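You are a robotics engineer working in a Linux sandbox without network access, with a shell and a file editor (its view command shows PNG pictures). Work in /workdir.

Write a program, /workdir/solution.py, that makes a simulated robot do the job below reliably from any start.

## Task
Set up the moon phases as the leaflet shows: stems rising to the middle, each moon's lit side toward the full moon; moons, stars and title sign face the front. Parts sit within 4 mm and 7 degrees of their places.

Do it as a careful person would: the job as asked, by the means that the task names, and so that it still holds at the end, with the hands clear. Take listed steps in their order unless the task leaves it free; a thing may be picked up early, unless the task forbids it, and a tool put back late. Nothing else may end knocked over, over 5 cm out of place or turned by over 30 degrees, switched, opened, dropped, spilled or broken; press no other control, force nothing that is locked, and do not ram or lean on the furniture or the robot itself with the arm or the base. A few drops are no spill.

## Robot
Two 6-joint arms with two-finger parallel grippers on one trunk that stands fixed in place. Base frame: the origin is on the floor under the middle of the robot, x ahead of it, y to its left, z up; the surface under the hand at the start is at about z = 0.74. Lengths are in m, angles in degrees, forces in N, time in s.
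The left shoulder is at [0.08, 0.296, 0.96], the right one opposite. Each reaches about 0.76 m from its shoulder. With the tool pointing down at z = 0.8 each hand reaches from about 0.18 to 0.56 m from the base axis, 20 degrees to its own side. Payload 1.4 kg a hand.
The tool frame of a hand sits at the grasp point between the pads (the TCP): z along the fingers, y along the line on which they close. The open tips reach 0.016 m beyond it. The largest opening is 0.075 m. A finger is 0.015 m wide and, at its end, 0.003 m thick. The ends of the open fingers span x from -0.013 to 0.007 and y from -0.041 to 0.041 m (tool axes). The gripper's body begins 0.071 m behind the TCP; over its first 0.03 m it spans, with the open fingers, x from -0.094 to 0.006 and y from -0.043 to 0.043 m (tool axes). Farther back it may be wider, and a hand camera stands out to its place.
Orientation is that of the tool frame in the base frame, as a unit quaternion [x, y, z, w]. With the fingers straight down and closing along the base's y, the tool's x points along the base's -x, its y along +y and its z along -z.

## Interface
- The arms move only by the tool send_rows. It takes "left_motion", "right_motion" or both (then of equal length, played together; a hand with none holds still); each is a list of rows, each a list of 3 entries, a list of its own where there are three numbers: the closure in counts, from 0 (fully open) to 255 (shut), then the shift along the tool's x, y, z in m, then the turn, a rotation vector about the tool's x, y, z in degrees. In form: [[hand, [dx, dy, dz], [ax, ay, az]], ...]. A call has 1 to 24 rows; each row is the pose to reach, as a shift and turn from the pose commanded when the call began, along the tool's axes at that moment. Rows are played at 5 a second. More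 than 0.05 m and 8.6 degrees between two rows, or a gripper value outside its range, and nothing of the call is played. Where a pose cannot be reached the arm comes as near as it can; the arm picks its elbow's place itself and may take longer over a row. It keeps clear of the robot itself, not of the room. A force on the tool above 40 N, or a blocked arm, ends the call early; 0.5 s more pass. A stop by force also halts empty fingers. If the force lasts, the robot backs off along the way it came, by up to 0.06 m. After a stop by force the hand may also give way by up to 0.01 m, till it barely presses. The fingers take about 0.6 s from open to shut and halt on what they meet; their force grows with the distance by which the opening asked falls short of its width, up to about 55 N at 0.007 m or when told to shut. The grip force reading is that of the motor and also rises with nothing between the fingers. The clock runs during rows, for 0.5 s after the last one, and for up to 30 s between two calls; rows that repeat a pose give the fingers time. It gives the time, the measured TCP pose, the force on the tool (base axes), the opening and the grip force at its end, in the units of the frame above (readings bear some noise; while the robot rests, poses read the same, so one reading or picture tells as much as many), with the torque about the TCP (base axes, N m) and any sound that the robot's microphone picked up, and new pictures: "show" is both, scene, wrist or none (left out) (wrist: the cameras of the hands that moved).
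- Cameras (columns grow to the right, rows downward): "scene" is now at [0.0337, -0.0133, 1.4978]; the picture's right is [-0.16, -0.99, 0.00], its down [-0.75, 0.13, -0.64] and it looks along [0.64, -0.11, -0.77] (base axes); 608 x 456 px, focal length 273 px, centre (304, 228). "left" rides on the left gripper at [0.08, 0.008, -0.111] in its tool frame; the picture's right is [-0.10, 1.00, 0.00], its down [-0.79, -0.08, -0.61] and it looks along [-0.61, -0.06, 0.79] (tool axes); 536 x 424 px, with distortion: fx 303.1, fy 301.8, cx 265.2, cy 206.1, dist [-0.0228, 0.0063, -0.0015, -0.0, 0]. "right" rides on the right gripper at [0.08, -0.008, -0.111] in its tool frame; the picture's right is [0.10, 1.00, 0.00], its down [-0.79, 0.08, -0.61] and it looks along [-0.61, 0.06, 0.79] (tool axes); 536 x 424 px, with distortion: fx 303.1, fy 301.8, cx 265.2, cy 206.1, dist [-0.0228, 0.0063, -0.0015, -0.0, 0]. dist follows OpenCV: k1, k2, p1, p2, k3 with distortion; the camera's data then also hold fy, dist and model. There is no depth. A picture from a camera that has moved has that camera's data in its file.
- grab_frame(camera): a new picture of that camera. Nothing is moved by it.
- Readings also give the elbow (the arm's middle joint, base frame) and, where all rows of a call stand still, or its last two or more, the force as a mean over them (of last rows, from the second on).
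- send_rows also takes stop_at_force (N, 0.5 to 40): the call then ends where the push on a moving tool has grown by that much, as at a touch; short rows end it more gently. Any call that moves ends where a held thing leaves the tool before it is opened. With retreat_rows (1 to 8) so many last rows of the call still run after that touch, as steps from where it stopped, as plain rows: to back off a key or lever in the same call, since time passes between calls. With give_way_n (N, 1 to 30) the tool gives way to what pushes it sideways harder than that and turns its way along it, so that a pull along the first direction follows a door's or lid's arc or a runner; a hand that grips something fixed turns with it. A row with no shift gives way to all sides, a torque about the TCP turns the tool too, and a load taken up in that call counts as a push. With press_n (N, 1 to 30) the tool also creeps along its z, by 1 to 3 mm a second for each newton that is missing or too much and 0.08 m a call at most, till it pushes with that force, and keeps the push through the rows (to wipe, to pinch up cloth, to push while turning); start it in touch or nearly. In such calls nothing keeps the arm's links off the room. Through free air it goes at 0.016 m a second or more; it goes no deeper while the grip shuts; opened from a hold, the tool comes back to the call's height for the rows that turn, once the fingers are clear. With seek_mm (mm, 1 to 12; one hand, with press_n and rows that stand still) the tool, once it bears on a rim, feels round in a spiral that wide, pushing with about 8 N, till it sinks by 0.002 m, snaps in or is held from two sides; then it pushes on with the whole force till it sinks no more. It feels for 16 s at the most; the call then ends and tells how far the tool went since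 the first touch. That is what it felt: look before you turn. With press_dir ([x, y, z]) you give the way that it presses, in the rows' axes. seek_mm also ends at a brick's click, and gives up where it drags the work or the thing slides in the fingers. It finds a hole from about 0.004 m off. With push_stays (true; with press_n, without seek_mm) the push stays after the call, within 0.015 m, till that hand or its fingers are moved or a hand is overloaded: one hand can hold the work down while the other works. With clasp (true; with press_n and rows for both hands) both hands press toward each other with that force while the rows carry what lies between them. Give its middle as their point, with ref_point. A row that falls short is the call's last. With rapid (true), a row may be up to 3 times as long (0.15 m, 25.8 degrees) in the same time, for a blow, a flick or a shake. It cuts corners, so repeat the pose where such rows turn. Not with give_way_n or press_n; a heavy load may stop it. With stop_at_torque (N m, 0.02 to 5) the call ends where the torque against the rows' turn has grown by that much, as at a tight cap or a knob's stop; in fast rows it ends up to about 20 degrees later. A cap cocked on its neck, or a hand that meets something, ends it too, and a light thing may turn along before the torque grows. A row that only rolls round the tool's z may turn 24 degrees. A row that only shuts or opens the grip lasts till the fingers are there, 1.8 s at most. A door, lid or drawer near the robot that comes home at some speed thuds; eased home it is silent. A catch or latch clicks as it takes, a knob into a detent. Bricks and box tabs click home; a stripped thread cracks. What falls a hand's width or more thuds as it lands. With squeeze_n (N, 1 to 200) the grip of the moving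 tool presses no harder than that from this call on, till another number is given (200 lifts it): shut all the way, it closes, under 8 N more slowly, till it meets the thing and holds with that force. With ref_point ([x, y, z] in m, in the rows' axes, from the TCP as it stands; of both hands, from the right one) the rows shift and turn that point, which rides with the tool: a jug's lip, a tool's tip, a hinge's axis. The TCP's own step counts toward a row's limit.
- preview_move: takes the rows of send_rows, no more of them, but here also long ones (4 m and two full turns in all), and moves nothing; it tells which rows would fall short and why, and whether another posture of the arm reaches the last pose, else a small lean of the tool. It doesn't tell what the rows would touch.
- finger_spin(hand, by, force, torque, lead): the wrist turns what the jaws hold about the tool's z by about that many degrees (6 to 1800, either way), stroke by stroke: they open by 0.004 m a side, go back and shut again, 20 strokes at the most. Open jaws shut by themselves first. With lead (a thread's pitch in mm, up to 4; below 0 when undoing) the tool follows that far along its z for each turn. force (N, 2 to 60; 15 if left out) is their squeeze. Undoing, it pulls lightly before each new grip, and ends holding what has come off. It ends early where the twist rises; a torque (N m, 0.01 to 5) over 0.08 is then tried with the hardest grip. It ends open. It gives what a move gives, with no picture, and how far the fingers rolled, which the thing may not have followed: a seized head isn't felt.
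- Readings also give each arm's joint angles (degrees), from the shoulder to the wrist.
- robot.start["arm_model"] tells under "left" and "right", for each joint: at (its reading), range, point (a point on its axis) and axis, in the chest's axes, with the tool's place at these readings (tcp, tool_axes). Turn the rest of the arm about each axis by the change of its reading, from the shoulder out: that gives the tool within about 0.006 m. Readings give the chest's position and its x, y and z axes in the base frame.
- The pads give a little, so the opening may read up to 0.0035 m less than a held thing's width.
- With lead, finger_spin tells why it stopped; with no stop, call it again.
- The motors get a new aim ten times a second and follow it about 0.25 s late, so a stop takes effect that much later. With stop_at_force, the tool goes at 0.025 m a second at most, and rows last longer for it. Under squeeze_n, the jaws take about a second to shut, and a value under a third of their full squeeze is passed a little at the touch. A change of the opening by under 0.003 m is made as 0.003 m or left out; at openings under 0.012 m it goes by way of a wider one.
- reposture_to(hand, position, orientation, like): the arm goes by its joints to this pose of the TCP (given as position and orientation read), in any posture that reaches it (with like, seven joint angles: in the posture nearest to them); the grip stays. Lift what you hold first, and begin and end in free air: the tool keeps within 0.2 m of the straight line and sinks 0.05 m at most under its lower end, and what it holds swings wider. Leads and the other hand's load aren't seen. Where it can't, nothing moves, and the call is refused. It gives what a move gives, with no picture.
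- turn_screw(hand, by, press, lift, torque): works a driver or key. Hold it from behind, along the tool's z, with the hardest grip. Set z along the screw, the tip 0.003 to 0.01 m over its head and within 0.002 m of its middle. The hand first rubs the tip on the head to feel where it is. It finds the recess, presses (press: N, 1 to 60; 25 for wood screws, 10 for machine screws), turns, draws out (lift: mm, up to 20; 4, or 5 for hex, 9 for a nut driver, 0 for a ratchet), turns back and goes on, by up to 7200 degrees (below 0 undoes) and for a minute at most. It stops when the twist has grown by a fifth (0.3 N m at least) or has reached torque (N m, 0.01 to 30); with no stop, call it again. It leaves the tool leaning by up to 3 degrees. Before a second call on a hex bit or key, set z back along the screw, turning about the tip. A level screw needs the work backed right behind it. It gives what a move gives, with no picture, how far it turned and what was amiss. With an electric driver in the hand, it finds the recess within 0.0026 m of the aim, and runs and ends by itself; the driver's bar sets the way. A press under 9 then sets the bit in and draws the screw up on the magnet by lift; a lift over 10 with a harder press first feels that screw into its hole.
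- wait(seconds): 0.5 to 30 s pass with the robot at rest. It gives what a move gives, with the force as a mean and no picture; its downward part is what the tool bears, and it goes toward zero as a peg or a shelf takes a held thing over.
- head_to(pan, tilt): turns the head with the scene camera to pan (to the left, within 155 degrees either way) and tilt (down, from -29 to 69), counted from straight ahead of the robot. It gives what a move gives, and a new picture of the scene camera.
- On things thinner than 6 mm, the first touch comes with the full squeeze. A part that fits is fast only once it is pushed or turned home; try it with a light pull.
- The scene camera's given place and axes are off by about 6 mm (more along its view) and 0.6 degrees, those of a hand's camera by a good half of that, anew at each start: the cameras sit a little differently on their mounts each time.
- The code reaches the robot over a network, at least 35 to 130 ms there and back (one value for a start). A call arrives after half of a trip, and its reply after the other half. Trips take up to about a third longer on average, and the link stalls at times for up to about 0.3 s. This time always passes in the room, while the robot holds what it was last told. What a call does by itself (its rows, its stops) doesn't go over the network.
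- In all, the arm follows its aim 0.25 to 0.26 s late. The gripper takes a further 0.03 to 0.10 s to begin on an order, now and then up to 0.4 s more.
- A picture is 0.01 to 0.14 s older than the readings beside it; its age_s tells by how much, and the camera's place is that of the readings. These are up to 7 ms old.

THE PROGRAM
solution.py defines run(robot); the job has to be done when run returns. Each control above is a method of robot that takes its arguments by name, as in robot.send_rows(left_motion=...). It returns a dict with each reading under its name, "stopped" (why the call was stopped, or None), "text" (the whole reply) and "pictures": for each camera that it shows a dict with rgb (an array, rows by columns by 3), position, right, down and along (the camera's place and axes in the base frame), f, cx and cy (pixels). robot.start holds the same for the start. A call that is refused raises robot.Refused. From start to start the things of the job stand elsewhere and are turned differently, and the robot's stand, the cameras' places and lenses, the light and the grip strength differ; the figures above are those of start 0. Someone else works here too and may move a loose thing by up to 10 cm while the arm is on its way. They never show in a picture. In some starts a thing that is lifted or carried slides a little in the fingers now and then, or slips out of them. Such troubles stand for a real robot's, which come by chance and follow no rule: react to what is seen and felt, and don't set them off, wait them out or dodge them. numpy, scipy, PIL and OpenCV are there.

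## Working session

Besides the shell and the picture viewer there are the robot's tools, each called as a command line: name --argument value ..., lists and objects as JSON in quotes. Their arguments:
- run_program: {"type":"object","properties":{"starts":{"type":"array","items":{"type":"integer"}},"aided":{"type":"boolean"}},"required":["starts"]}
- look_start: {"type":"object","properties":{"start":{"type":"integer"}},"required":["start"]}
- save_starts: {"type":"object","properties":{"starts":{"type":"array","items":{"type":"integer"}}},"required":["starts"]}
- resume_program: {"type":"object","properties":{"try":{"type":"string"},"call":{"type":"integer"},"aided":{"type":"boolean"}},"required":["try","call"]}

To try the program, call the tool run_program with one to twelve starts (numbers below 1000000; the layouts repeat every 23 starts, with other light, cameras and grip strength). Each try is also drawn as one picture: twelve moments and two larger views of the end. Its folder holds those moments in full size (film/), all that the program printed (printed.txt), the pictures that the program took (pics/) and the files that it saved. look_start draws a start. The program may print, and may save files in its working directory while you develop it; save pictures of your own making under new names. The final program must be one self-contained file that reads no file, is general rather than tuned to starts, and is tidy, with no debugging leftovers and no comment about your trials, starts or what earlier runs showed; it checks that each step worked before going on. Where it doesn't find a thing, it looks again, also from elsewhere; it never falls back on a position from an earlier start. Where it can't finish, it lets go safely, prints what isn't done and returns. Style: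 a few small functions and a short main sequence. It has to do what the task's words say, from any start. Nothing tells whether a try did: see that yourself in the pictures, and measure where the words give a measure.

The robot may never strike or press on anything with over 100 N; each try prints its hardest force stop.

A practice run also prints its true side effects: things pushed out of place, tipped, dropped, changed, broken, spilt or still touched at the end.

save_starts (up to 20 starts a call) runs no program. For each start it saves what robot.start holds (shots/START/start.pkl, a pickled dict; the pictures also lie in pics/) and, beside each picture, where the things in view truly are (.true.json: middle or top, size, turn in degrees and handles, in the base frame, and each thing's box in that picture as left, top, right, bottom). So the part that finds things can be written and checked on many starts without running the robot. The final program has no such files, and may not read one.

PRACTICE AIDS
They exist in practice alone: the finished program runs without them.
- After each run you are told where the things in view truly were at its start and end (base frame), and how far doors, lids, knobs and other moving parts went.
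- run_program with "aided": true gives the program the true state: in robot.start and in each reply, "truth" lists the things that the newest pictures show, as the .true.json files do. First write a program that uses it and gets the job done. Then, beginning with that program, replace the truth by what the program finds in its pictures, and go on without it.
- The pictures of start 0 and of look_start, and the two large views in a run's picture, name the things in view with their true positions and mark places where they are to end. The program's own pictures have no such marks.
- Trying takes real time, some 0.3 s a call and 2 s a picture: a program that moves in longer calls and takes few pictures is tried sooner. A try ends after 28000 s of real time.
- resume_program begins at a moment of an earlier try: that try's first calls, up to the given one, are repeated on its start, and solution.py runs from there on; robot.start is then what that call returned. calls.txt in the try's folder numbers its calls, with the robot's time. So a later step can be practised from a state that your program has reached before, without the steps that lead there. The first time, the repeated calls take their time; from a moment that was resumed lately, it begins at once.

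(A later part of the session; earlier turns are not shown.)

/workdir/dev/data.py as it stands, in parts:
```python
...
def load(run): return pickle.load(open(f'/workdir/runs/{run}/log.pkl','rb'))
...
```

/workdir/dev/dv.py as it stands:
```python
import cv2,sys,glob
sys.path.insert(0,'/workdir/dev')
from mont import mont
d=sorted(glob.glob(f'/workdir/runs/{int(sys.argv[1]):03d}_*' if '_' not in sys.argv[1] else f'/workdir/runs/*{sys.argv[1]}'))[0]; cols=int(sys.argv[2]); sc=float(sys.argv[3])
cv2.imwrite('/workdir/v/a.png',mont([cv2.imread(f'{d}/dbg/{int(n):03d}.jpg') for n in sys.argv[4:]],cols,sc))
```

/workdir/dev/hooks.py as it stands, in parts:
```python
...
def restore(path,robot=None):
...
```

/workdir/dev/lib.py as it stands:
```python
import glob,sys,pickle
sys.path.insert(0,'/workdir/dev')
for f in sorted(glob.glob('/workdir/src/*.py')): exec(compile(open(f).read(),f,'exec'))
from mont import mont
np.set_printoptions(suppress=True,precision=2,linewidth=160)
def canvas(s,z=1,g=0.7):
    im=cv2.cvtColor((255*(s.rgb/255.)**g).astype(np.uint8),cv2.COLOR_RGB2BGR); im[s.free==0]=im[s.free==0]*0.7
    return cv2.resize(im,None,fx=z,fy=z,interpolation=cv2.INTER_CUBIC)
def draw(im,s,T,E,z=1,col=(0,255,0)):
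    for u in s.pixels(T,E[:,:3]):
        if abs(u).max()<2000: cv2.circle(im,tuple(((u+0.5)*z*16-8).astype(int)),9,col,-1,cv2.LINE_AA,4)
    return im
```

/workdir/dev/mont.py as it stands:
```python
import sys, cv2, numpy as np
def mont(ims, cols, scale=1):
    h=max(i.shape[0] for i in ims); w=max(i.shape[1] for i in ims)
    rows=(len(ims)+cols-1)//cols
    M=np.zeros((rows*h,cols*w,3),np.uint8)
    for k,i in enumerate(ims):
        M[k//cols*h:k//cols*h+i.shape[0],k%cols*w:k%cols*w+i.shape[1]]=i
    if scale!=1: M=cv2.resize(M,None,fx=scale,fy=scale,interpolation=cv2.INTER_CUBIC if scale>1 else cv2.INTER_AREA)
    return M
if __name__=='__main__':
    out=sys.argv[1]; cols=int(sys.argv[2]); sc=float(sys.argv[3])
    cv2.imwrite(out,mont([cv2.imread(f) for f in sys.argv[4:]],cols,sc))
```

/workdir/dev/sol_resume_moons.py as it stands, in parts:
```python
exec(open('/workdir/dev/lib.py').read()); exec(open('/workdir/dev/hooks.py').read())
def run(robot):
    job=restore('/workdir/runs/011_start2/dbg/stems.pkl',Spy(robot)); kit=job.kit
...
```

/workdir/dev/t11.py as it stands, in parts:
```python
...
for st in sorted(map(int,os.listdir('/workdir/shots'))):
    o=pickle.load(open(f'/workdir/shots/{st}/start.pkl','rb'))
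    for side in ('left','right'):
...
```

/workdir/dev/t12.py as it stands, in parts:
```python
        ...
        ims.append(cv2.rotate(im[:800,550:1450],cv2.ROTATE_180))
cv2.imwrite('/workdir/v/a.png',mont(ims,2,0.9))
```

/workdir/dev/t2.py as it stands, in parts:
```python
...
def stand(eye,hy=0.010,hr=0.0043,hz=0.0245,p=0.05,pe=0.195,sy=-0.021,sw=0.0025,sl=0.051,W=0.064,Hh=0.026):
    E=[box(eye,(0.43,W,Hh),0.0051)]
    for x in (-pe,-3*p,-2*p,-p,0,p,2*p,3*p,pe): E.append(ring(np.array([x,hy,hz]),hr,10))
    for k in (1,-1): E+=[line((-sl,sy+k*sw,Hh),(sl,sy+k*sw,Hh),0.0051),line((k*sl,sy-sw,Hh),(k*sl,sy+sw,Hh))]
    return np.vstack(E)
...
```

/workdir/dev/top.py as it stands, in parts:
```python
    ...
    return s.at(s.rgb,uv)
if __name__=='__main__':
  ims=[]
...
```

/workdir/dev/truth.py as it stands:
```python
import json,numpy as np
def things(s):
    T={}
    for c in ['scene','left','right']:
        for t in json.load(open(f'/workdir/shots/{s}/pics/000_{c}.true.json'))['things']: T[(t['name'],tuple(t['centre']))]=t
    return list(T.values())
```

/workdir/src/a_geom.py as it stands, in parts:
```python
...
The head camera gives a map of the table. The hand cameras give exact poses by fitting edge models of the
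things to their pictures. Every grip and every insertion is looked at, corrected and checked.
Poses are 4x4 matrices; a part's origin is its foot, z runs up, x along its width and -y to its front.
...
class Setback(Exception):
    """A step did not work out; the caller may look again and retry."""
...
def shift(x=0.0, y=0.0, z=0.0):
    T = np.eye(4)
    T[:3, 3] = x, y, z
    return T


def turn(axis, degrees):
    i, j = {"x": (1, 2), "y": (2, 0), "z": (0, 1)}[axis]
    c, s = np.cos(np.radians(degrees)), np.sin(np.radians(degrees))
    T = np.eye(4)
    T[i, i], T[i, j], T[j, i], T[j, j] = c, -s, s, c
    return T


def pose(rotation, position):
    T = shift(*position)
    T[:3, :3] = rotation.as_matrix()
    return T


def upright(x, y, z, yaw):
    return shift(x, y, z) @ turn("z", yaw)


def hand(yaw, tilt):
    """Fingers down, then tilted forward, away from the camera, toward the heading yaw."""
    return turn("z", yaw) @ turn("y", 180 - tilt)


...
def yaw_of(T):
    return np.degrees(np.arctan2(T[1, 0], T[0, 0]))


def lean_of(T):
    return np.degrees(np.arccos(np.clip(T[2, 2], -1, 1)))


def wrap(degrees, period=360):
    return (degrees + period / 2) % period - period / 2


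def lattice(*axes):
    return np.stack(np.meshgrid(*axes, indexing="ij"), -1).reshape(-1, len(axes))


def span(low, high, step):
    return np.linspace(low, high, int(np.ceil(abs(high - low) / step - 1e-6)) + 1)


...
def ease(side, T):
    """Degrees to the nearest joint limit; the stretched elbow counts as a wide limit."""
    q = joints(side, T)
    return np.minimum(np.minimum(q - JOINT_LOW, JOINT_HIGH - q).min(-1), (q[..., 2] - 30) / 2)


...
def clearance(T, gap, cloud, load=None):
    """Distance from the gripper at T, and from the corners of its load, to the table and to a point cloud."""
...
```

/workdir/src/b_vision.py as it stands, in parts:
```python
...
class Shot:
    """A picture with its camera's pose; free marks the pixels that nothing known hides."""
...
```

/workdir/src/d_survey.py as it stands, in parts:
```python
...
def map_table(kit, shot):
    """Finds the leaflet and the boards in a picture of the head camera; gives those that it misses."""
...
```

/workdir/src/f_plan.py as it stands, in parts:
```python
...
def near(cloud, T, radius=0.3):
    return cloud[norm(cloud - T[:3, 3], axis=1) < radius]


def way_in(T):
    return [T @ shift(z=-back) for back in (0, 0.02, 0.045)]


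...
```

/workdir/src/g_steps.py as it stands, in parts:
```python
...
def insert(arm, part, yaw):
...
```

View /workdir/runs/019_start10/film.png

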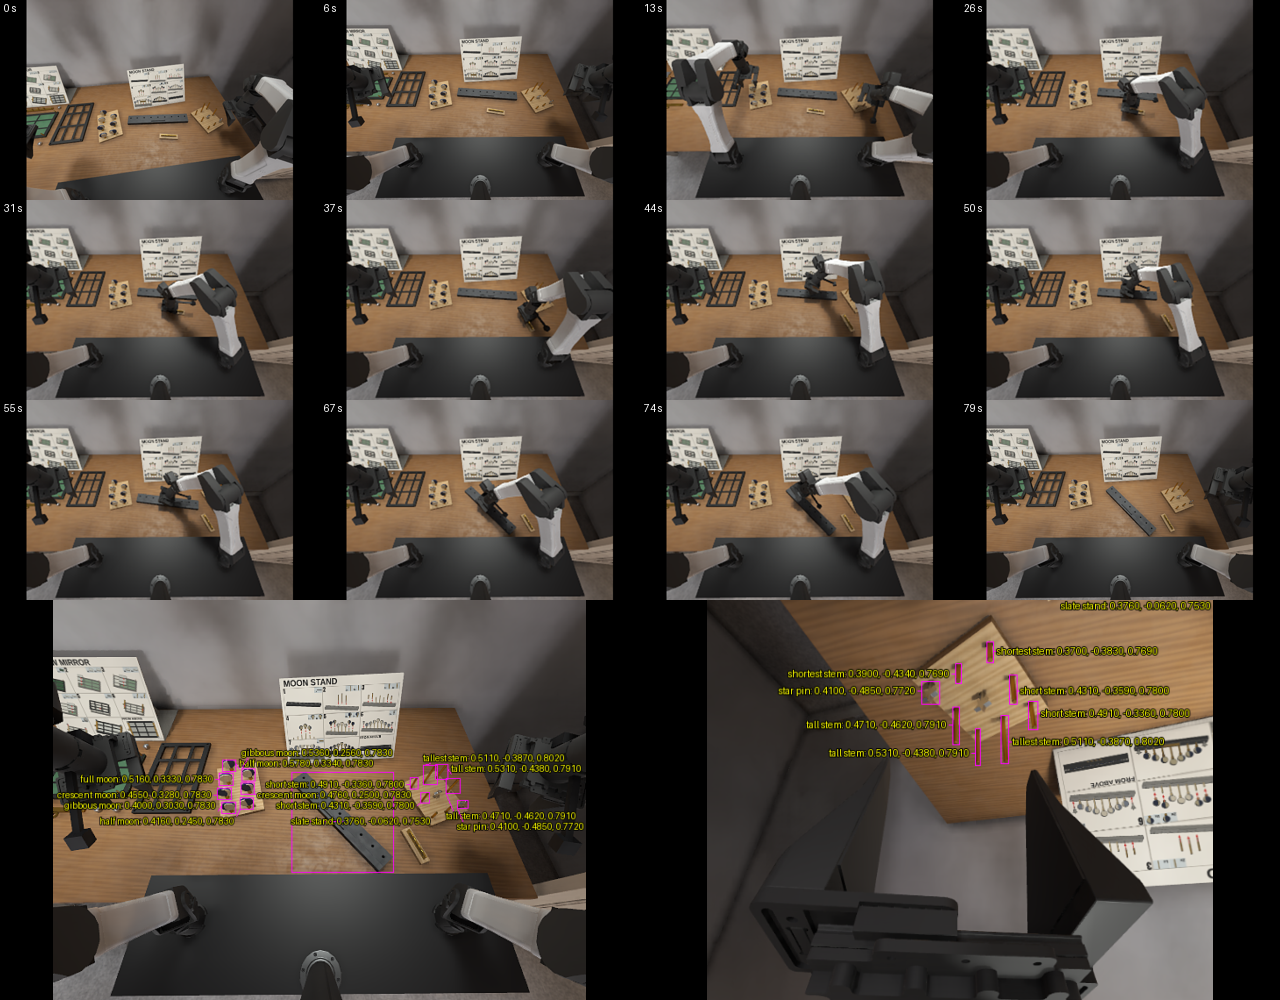

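```bash
cd /workdir; cat > src/f_route.py <<'EOF'


# ---------------------------------------------------------------- a good place for the stand

def excess(value, limit, scale):
    return (np.maximum(value - limit, 0) / scale) ** 2


def stand_costs(kit, states):
    """For poses of the stand (x, y, yaw): the toll for passing through, and how awkward it is to work there."""
    yaws = np.radians(states[:, 2:])
    spine = states[:, None, :2] + span(-0.195, 0.195, 0.015)[:, None] * np.c_[np.cos(yaws), np.sin(yaws)][:, None]
    free, low = np.ones((600, 600), np.uint8), np.array([-0.3, -0.75])
    for thing in kit.boards[1:] + [kit.leaflet] * kit.leaflet.known:
        points = put(thing.pose, thing.points)
        cells = (points[points[:, 2] < TABLE + 0.05, :2] - low) / CELL
        cv2.fillConvexPoly(free, cv2.convexHull(cells[:, ::-1].round().astype(np.int32)), 0)
    rows, columns = ((spine - low) / CELL).round().astype(int).transpose(2, 0, 1)
    room = cv2.distanceTransform(free, cv2.DIST_L2, 5)[rows, columns].min(1) * CELL - 0.032
    left, right = (norm(spine - [0.06, y], axis=2) for y in (0.3, -0.3))
    middle, nearest = np.minimum(left, right)[:, 13], spine[..., 0].min(1)
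    toll = (1 + excess(-room, -0.035, 0.008) + 300 * (room < 0) + excess(middle, 0.49, 0.02)
            + excess(-states[:, 0], -0.3, 0.02) + excess(-nearest, -0.2, 0.01) + excess(abs(spine[..., 1]).max(1), 0.35, 0.01))
    awkward = (excess(np.maximum(right.max(1), left[:, 3:-3].max(1) + 0.02), 0.57, 0.035) + excess(-nearest, -0.34, 0.04)
               + excess(abs(wrap(states[:, 2] + 90)), 5, 30) + excess(-room, -0.06, 0.025))
    return toll, awkward


def stand_route(kit):
    """The way on which the stand gets to where it faces the robot and both arms reach its holes.

    Gives the poses on the way and how much is gained by going there.
    """
    now, steps = np.r_[kit.stand.pose[:2, 3], yaw_of(kit.stand.pose)], np.array([0.015, 0.015, 5])
    axes = [np.arange(low + (value - low) % step, high, step)
            for value, step, low, high in zip(now, steps, (0.18, -0.33, -180), (0.69, 0.33, 180))]
    states, index = lattice(*axes), np.arange(np.prod([len(a) for a in axes])).reshape([len(a) for a in axes])
    toll, awkward = stand_costs(kit, states)
    moves = [move for move in itertools.product((-1, 0, 1), repeat=3) if move > (0, 0, 0)]
    sources, targets = np.tile(index.ravel(), len(moves)), np.concatenate([np.roll(index, m, (0, 1, 2)).ravel() for m in moves])
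    change = states[targets] - states[sources]
    lengths = norm(np.c_[change[:, :2], wrap(change[:, 2]) / 400], axis=1) * (toll[sources] + toll[targets]) / 2
    graph = coo_matrix((np.where(norm(change[:, :2], axis=1) < 0.03, lengths, 99), (sources, targets)))
    first = norm((states - now) / steps, axis=1).argmin()
    distance, previous = dijkstra(graph, False, first, True)
    route = [(distance + awkward).argmin()]
    while route[-1] != first:
        route.append(previous[route[-1]])
    return [upright(x, y, TABLE, yaw) for x, y, yaw in states[route[::-1]]], awkward[first] - awkward[route[0]]


STAND_GRIPS = [shift(x, 0, 0.007) @ turn("x", lean) @ hand(yaw, tilt) @ shift(z=-0.016)
               for x, lean, yaw, tilt in itertools.product((0, -0.03, 0.03), (0, -10, 10), (0, 180), (0, 10, 20, 30))]


def plan_slide(arms, route):
    """The arm and grip that take the stand farthest along its route, and how many poses that is."""
    cloud, best = near(arms[0].kit.cloud(arms[0].kit.stand), route[0], 0.6), (0, None)
    for arm, grip in itertools.product(arms, STAND_GRIPS):
        easy = ease(arm.side, np.array(route) @ grip)
        if min(ease(arm.side, np.array(way_in(route[0] @ grip)))) > 2:
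            count = np.argmin(np.r_[easy > np.minimum(3 + np.arange(len(route)), 8), False])
            count = next((k for k in range(count) if clearance(shift(z=0.01) @ route[k] @ grip, OPEN, cloud) < 0.008), count)
            merit = count * (1 - 4 * abs(grip[0, 3]) - abs(grip[2, 1]) - lean_of(grip @ turn("y", 180)) / 300)
            if merit > best[0]:
                best = merit, (arm, grip, count)
    if best[1] is None:
        raise Setback("no grip moves the stand")
    return best[1]
EOF
cat > dev/t13.py <<'EOF'
exec(open('/workdir/dev/lib.py').read())
import time,types
def fake(st):
    o=pickle.load(open(f'/workdir/shots/{st}/start.pkl','rb')); r=types.SimpleNamespace(start=o); j=Job(r)
    map_table(j.kit,Shot(o['pictures']['scene'])); return j
def px(P): return np.c_[(0.6-P[:,1])/0.003,(0.8-P[:,0])/0.003].astype(np.int32)
def outline(im,T,size,col,w=1):
    P=put(T,np.array([(-1,-1,0),(1,-1,0),(1,1,0),(-1,1,0)])*np.array(size)/2); cv2.polylines(im,[px(P)],True,col,w)
if __name__=='__main__':
  ims=[]
  for st in map(int,sys.argv[1:]):
    j=fake(st); k=j.kit; t0=time.time(); route,gain=stand_route(k); im=np.zeros((226,400,3),np.uint8)
    for T in route[::3]: outline(im,T,k.stand.size,(70,70,70))
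    for b in k.boards: outline(im,b.pose,b.size,(255,255,255))
    outline(im,route[-1],k.stand.size,(0,255,0))
    if k.leaflet.known:
        for u in px(put(k.leaflet.pose,k.leaflet.points)): cv2.circle(im,tuple(u),1,(0,0,255))
    e=route[-1]; txt=f'{st}: n {len(route)} gain {gain:.1f} end {e[:2,3]} {yaw_of(e):.0f} awk {stand_costs(k,np.array([[*e[:2,3],yaw_of(e)]]))[1]} t {time.time()-t0:.1f}'
    while len(route)>2:
        try: a,g,c=plan_slide(j.arms,route)
        except Setback as x: txt+=' FAIL'; break
        txt+=f' | {a.name[0]} {c} x{g[0,3]:.2f} l{g[2,1]:.1f} t{lean_of(g@turn("y",180)):.0f}'
        if c<2: break
        route=route[c-1:]
    print(txt); cv2.putText(im,str(st),(3,14),0,0.5,(0,255,255),1); ims.append(im)
  cv2.imwrite('/workdir/v/a.png',mont(ims,4,1))
EOF
python dev/t13.py $(seq 0 22)
```

```text
0: n 10 gain 17.2 end [0.41 0.05] -63 awk [1.31] t 0.7 | r 10 x-0.00 l0.0 t0
1: n 12 gain 20.3 end [0.41 0.04] -67 awk [1.] t 0.5 | r 12 x0.01 l0.0 t20Traceback (most recent call last):
  File "/workdir/dev/t13.py", line 12, in <module>
    j=fake(st); k=j.kit; t0=time.time(); route,gain=stand_route(k); im=np.zeros((226,400,3),np.uint8)
                                                    ~~~~~~~~~~~^^^
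  File "/workdir/src/f_route.py", line 38, in stand_route
    toll, awkward = stand_costs(kit, states)
                    ~~~~~~~~~~~^^^^^^^^^^^^^
  File "/workdir/src/f_route.py", line 15, in stand_costs
    points = put(thing.pose, thing.points)
  File "/workdir/src/a_geom.py", line 58, in put
    return np.asarray(points) @ T[:3, :3].T + T[:3, 3]
                                ~^^^^^^^^
TypeError: 'NoneType' object is not subscriptable
```

View /workdir/v/a.png

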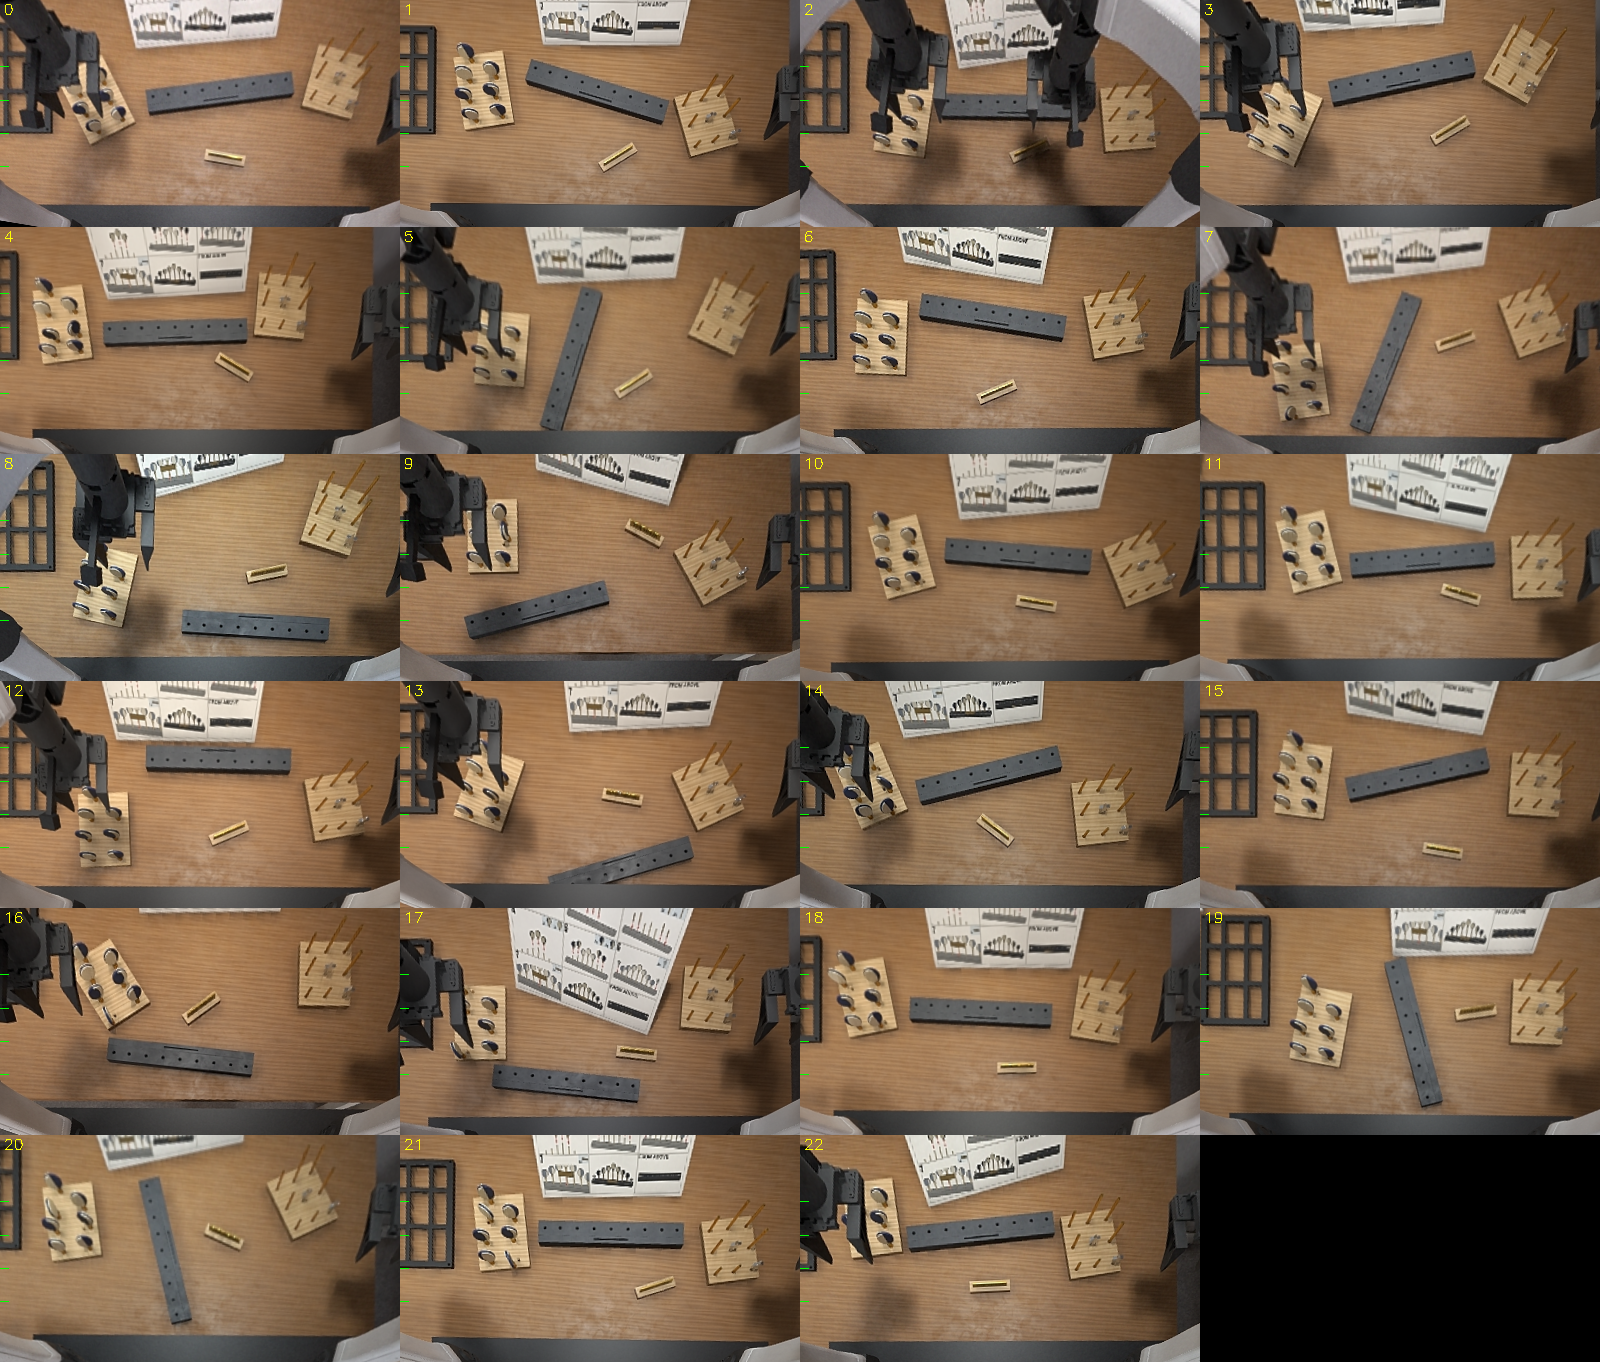

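```bash
cd /workdir; python - <<'EOF'
s=open('dev/t13.py').read()
s=s.replace("import time,types","exec(open('/workdir/dev/hooks.py').read())\nimport time,types")
s=s.replace("; return j\n","""
    f=sorted(glob.glob(f'/workdir/runs/01[2-4]_start{st}/dbg/end.pkl'))
    if f:
        old=restore(f[-1]).kit
        for a,b in zip(old.boards+[old.leaflet],j.kit.boards+[j.kit.leaflet]): b.local=a.local; b.points=a.points
    return j
""")
open('dev/t13.py','w').write(s)
EOF
python dev/t13.py $(seq 0 22)
```

```text
0: n 10 gain 17.2 end [0.41 0.05] -63 awk [1.31] t 0.7 | r 10 x-0.00 l0.0 t0
1: n 12 gain 20.3 end [0.41 0.04] -67 awk [1.] t 0.5 | r 12 x0.01 l0.0 t20Traceback (most recent call last):
  File "/workdir/dev/t13.py", line 18, in <module>
    j=fake(st); k=j.kit; t0=time.time(); route,gain=stand_route(k); im=np.zeros((226,400,3),np.uint8)
                                                    ~~~~~~~~~~~^^^
  File "/workdir/src/f_route.py", line 38, in stand_route
    toll, awkward = stand_costs(kit, states)
                    ~~~~~~~~~~~^^^^^^^^^^^^^
  File "/workdir/src/f_route.py", line 15, in stand_costs
    points = put(thing.pose, thing.points)
  File "/workdir/src/a_geom.py", line 58, in put
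    return np.asarray(points) @ T[:3, :3].T + T[:3, 3]
                                ~^^^^^^^^
TypeError: 'NoneType' object is not subscriptable
```

```bash
cd /workdir; sed -i "s#runs/01\[2-4\]_start#runs/01[2-9]_start#" dev/t13.py; sed -i "s#if f:#if f and st!=10:#" dev/t13.py; python dev/t13.py $(seq 0 22)
```

```text
0: n 10 gain 17.2 end [0.41 0.05] -63 awk [1.31] t 0.7 | r 10 x-0.00 l0.0 t0
1: n 12 gain 20.3 end [0.41 0.04] -67 awk [1.] t 0.6 | r 12 x0.01 l0.0 t20
2: n 8 gain 4.0 end [0.4 0. ] -61 awk [4.77] t 0.6 | r 8 x0.00 l0.0 t0
3: n 11 gain 19.1 end [0.41 0.06] -58 awk [1.76] t 0.6 | l 11 x-0.04 l0.0 t30
4: n 9 gain 17.7 end [0.43 0.08] -54 awk [2.4] t 0.5 | l 9 x-0.00 l0.0 t0
5: n 12 gain 14.7 end [ 0.4  -0.02] -72 awk [3.69] t 0.7 | l 12 x-0.00 l0.0 t0
6: n 9 gain 17.9 end [0.41 0.02] -74 awk [1.] t 0.5 | l 9 x-0.01 l0.0 t30
7: n 22 gain 13.1 end [ 0.36 -0.05] -101 awk [0.45] t 0.7 | l 22 x-0.00 l0.0 t0
8: n 41 gain 42.0 end [ 0.33 -0.05] -93 awk [0.63] t 0.5 | r 29 x-0.00 l0.0 t0 | l 13 x-0.00 l0.0 t0
9: n 14 gain 18.9 end [ 0.34 -0.01] -90 awk [0.] t 0.5 | l 14 x-0.00 l0.0 t0
10: n 13 gain 7.7 end [0.4  0.05] -60 awk [2.39] t 0.6 | r 13 x0.00 l0.0 t10
11: n 11 gain 12.9 end [0.41 0.04] -65 awk [2.03] t 0.5 | r 11 x-0.00 l0.0 t0
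12: n 49 gain 50.2 end [ 0.47 -0.04] -101 awk [4.97] t 0.6 | r 17 x-0.00 l-0.2 t14 | l 31 x0.00 l0.0 t0 | r 3 x0.00 l0.0 t10
13: n 48 gain 44.5 end [0.34 0.  ] -94 awk [0.19] t 0.5 | l 45 x0.00 l0.0 t0 | l 4 x-0.00 l0.0 t0
14: n 8 gain 4.7 end [0.46 0.11] -46 awk [3.63] t 0.6 | l 8 x-0.01 l0.0 t20
15: n 40 gain 46.6 end [0.37 0.03] -73 awk [1.05] t 0.5 | r 31 x-0.01 l0.0 t30 | l 10 x-0.00 l0.0 t0
16: n 43 gain 36.1 end [ 0.34 -0.02] -91 awk [0.03] t 0.6 | l 21 x0.01 l0.0 t30 | r 23 x0.00 l0.0 t0
17: n 5 gain 6.6 end [0.28 0.03] -91 awk [3.29] t 0.5 | l 5 x-0.00 l0.0 t0
18: n 6 gain 14.9 end [0.41 0.04] -68 awk [0.96] t 0.6 | l 6 x-0.00 l0.0 t0
19: n 24 gain 20.7 end [ 0.3  -0.08] -90 awk [2.37] t 0.5 | l 24 x-0.00 l0.0 t10
20: n 26 gain 36.7 end [ 0.35 -0.  ] -87 awk [0.01] t 0.6 | l 26 x-0.00 l0.0 t0
21: n 10 gain 9.6 end [0.38 0.03] -71 awk [0.73] t 0.5 | r 10 x0.00 l0.0 t10
22: n 6 gain 21.2 end [0.46 0.07] -59 awk [3.2] t 0.6 | l 6 x-0.00 l0.0 t10
```

View /workdir/v/a.png

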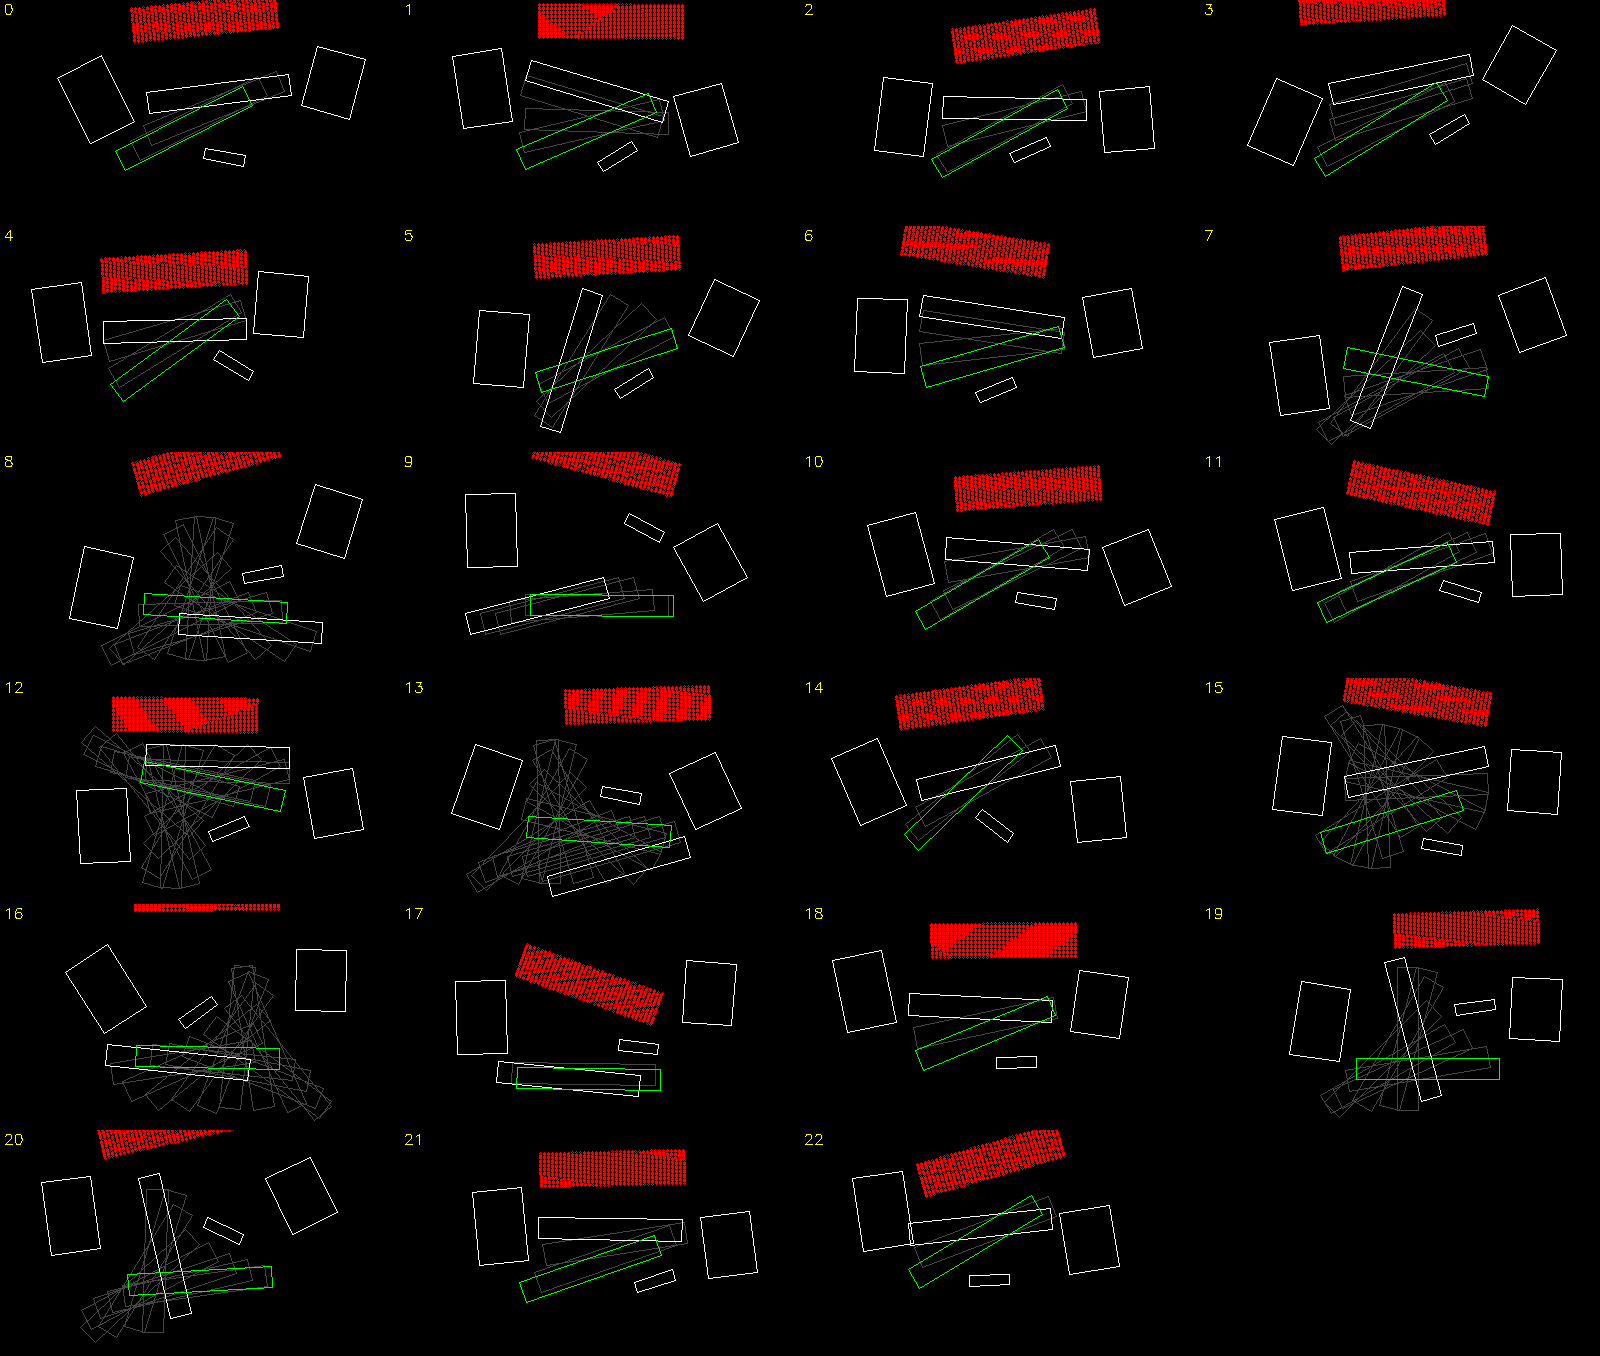

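```bash
cd /workdir; python - <<'EOF'
import sys; sys.path.insert(0,'dev')
from truth import things
import collections
for s in list(range(25))+[27,46,50,101,1004]:
    T=things(s); print(s,[(t['name'][:7],t['centre'][:2],t['yaw']) for t in T if t['name'] in('title sign','slotted block')],[t['yaw'] for t in T if 'star' in t['name']])
EOF
ls runs/019_start10/dbg | head -30; python dev/dv.py 19 2 0.7 5 6 9 11
```

```text
0 [] [-105.0, -105.0]
1 [] [-74.0]
2 [] [-85.0]
3 [] [-119.0]
4 [] [-95.0, -95.0]
5 [] [-115.0, -115.0]
6 [] [-80.0]
7 [] [-69.0]
8 [] [-108.0]
9 [] [-62.0]
10 [] [-69.0]
11 [] [-88.0]
12 [] [-80.0]
13 [] [-65.0]
14 [] [-84.0]
15 [] [-93.0]
16 [] [-91.0]
17 [] [-95.0]
18 [] [-98.0]
19 [] [-92.0]
20 [('title s', [0.487, -0.071], -114.0)] [-64.0, -64.0]
21 [] [-82.0]
22 [('title s', [0.349, 0.028], -87.0)] [-81.0, -81.0]
23 [] [-105.0]
24 [] [-74.0]
27 [] [-95.0, -95.0]
46 [] [-105.0, -105.0]
50 [('title s', [0.374, -0.109], -121.0)] [-95.0, -95.0]
101 [] [-62.0, -62.0]
1004 [] [-93.0]
001.jpg
001.pkl
002.jpg
002.pkl
003.jpg
003.pkl
004.jpg
004.pkl
005.jpg
005.pkl
006.jpg
006.pkl
007.jpg
007.pkl
008.jpg
008.pkl
009.jpg
009.pkl
010.jpg
010.pkl
011.jpg
011.pkl
012.jpg
012.pkl
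end.pkl
```

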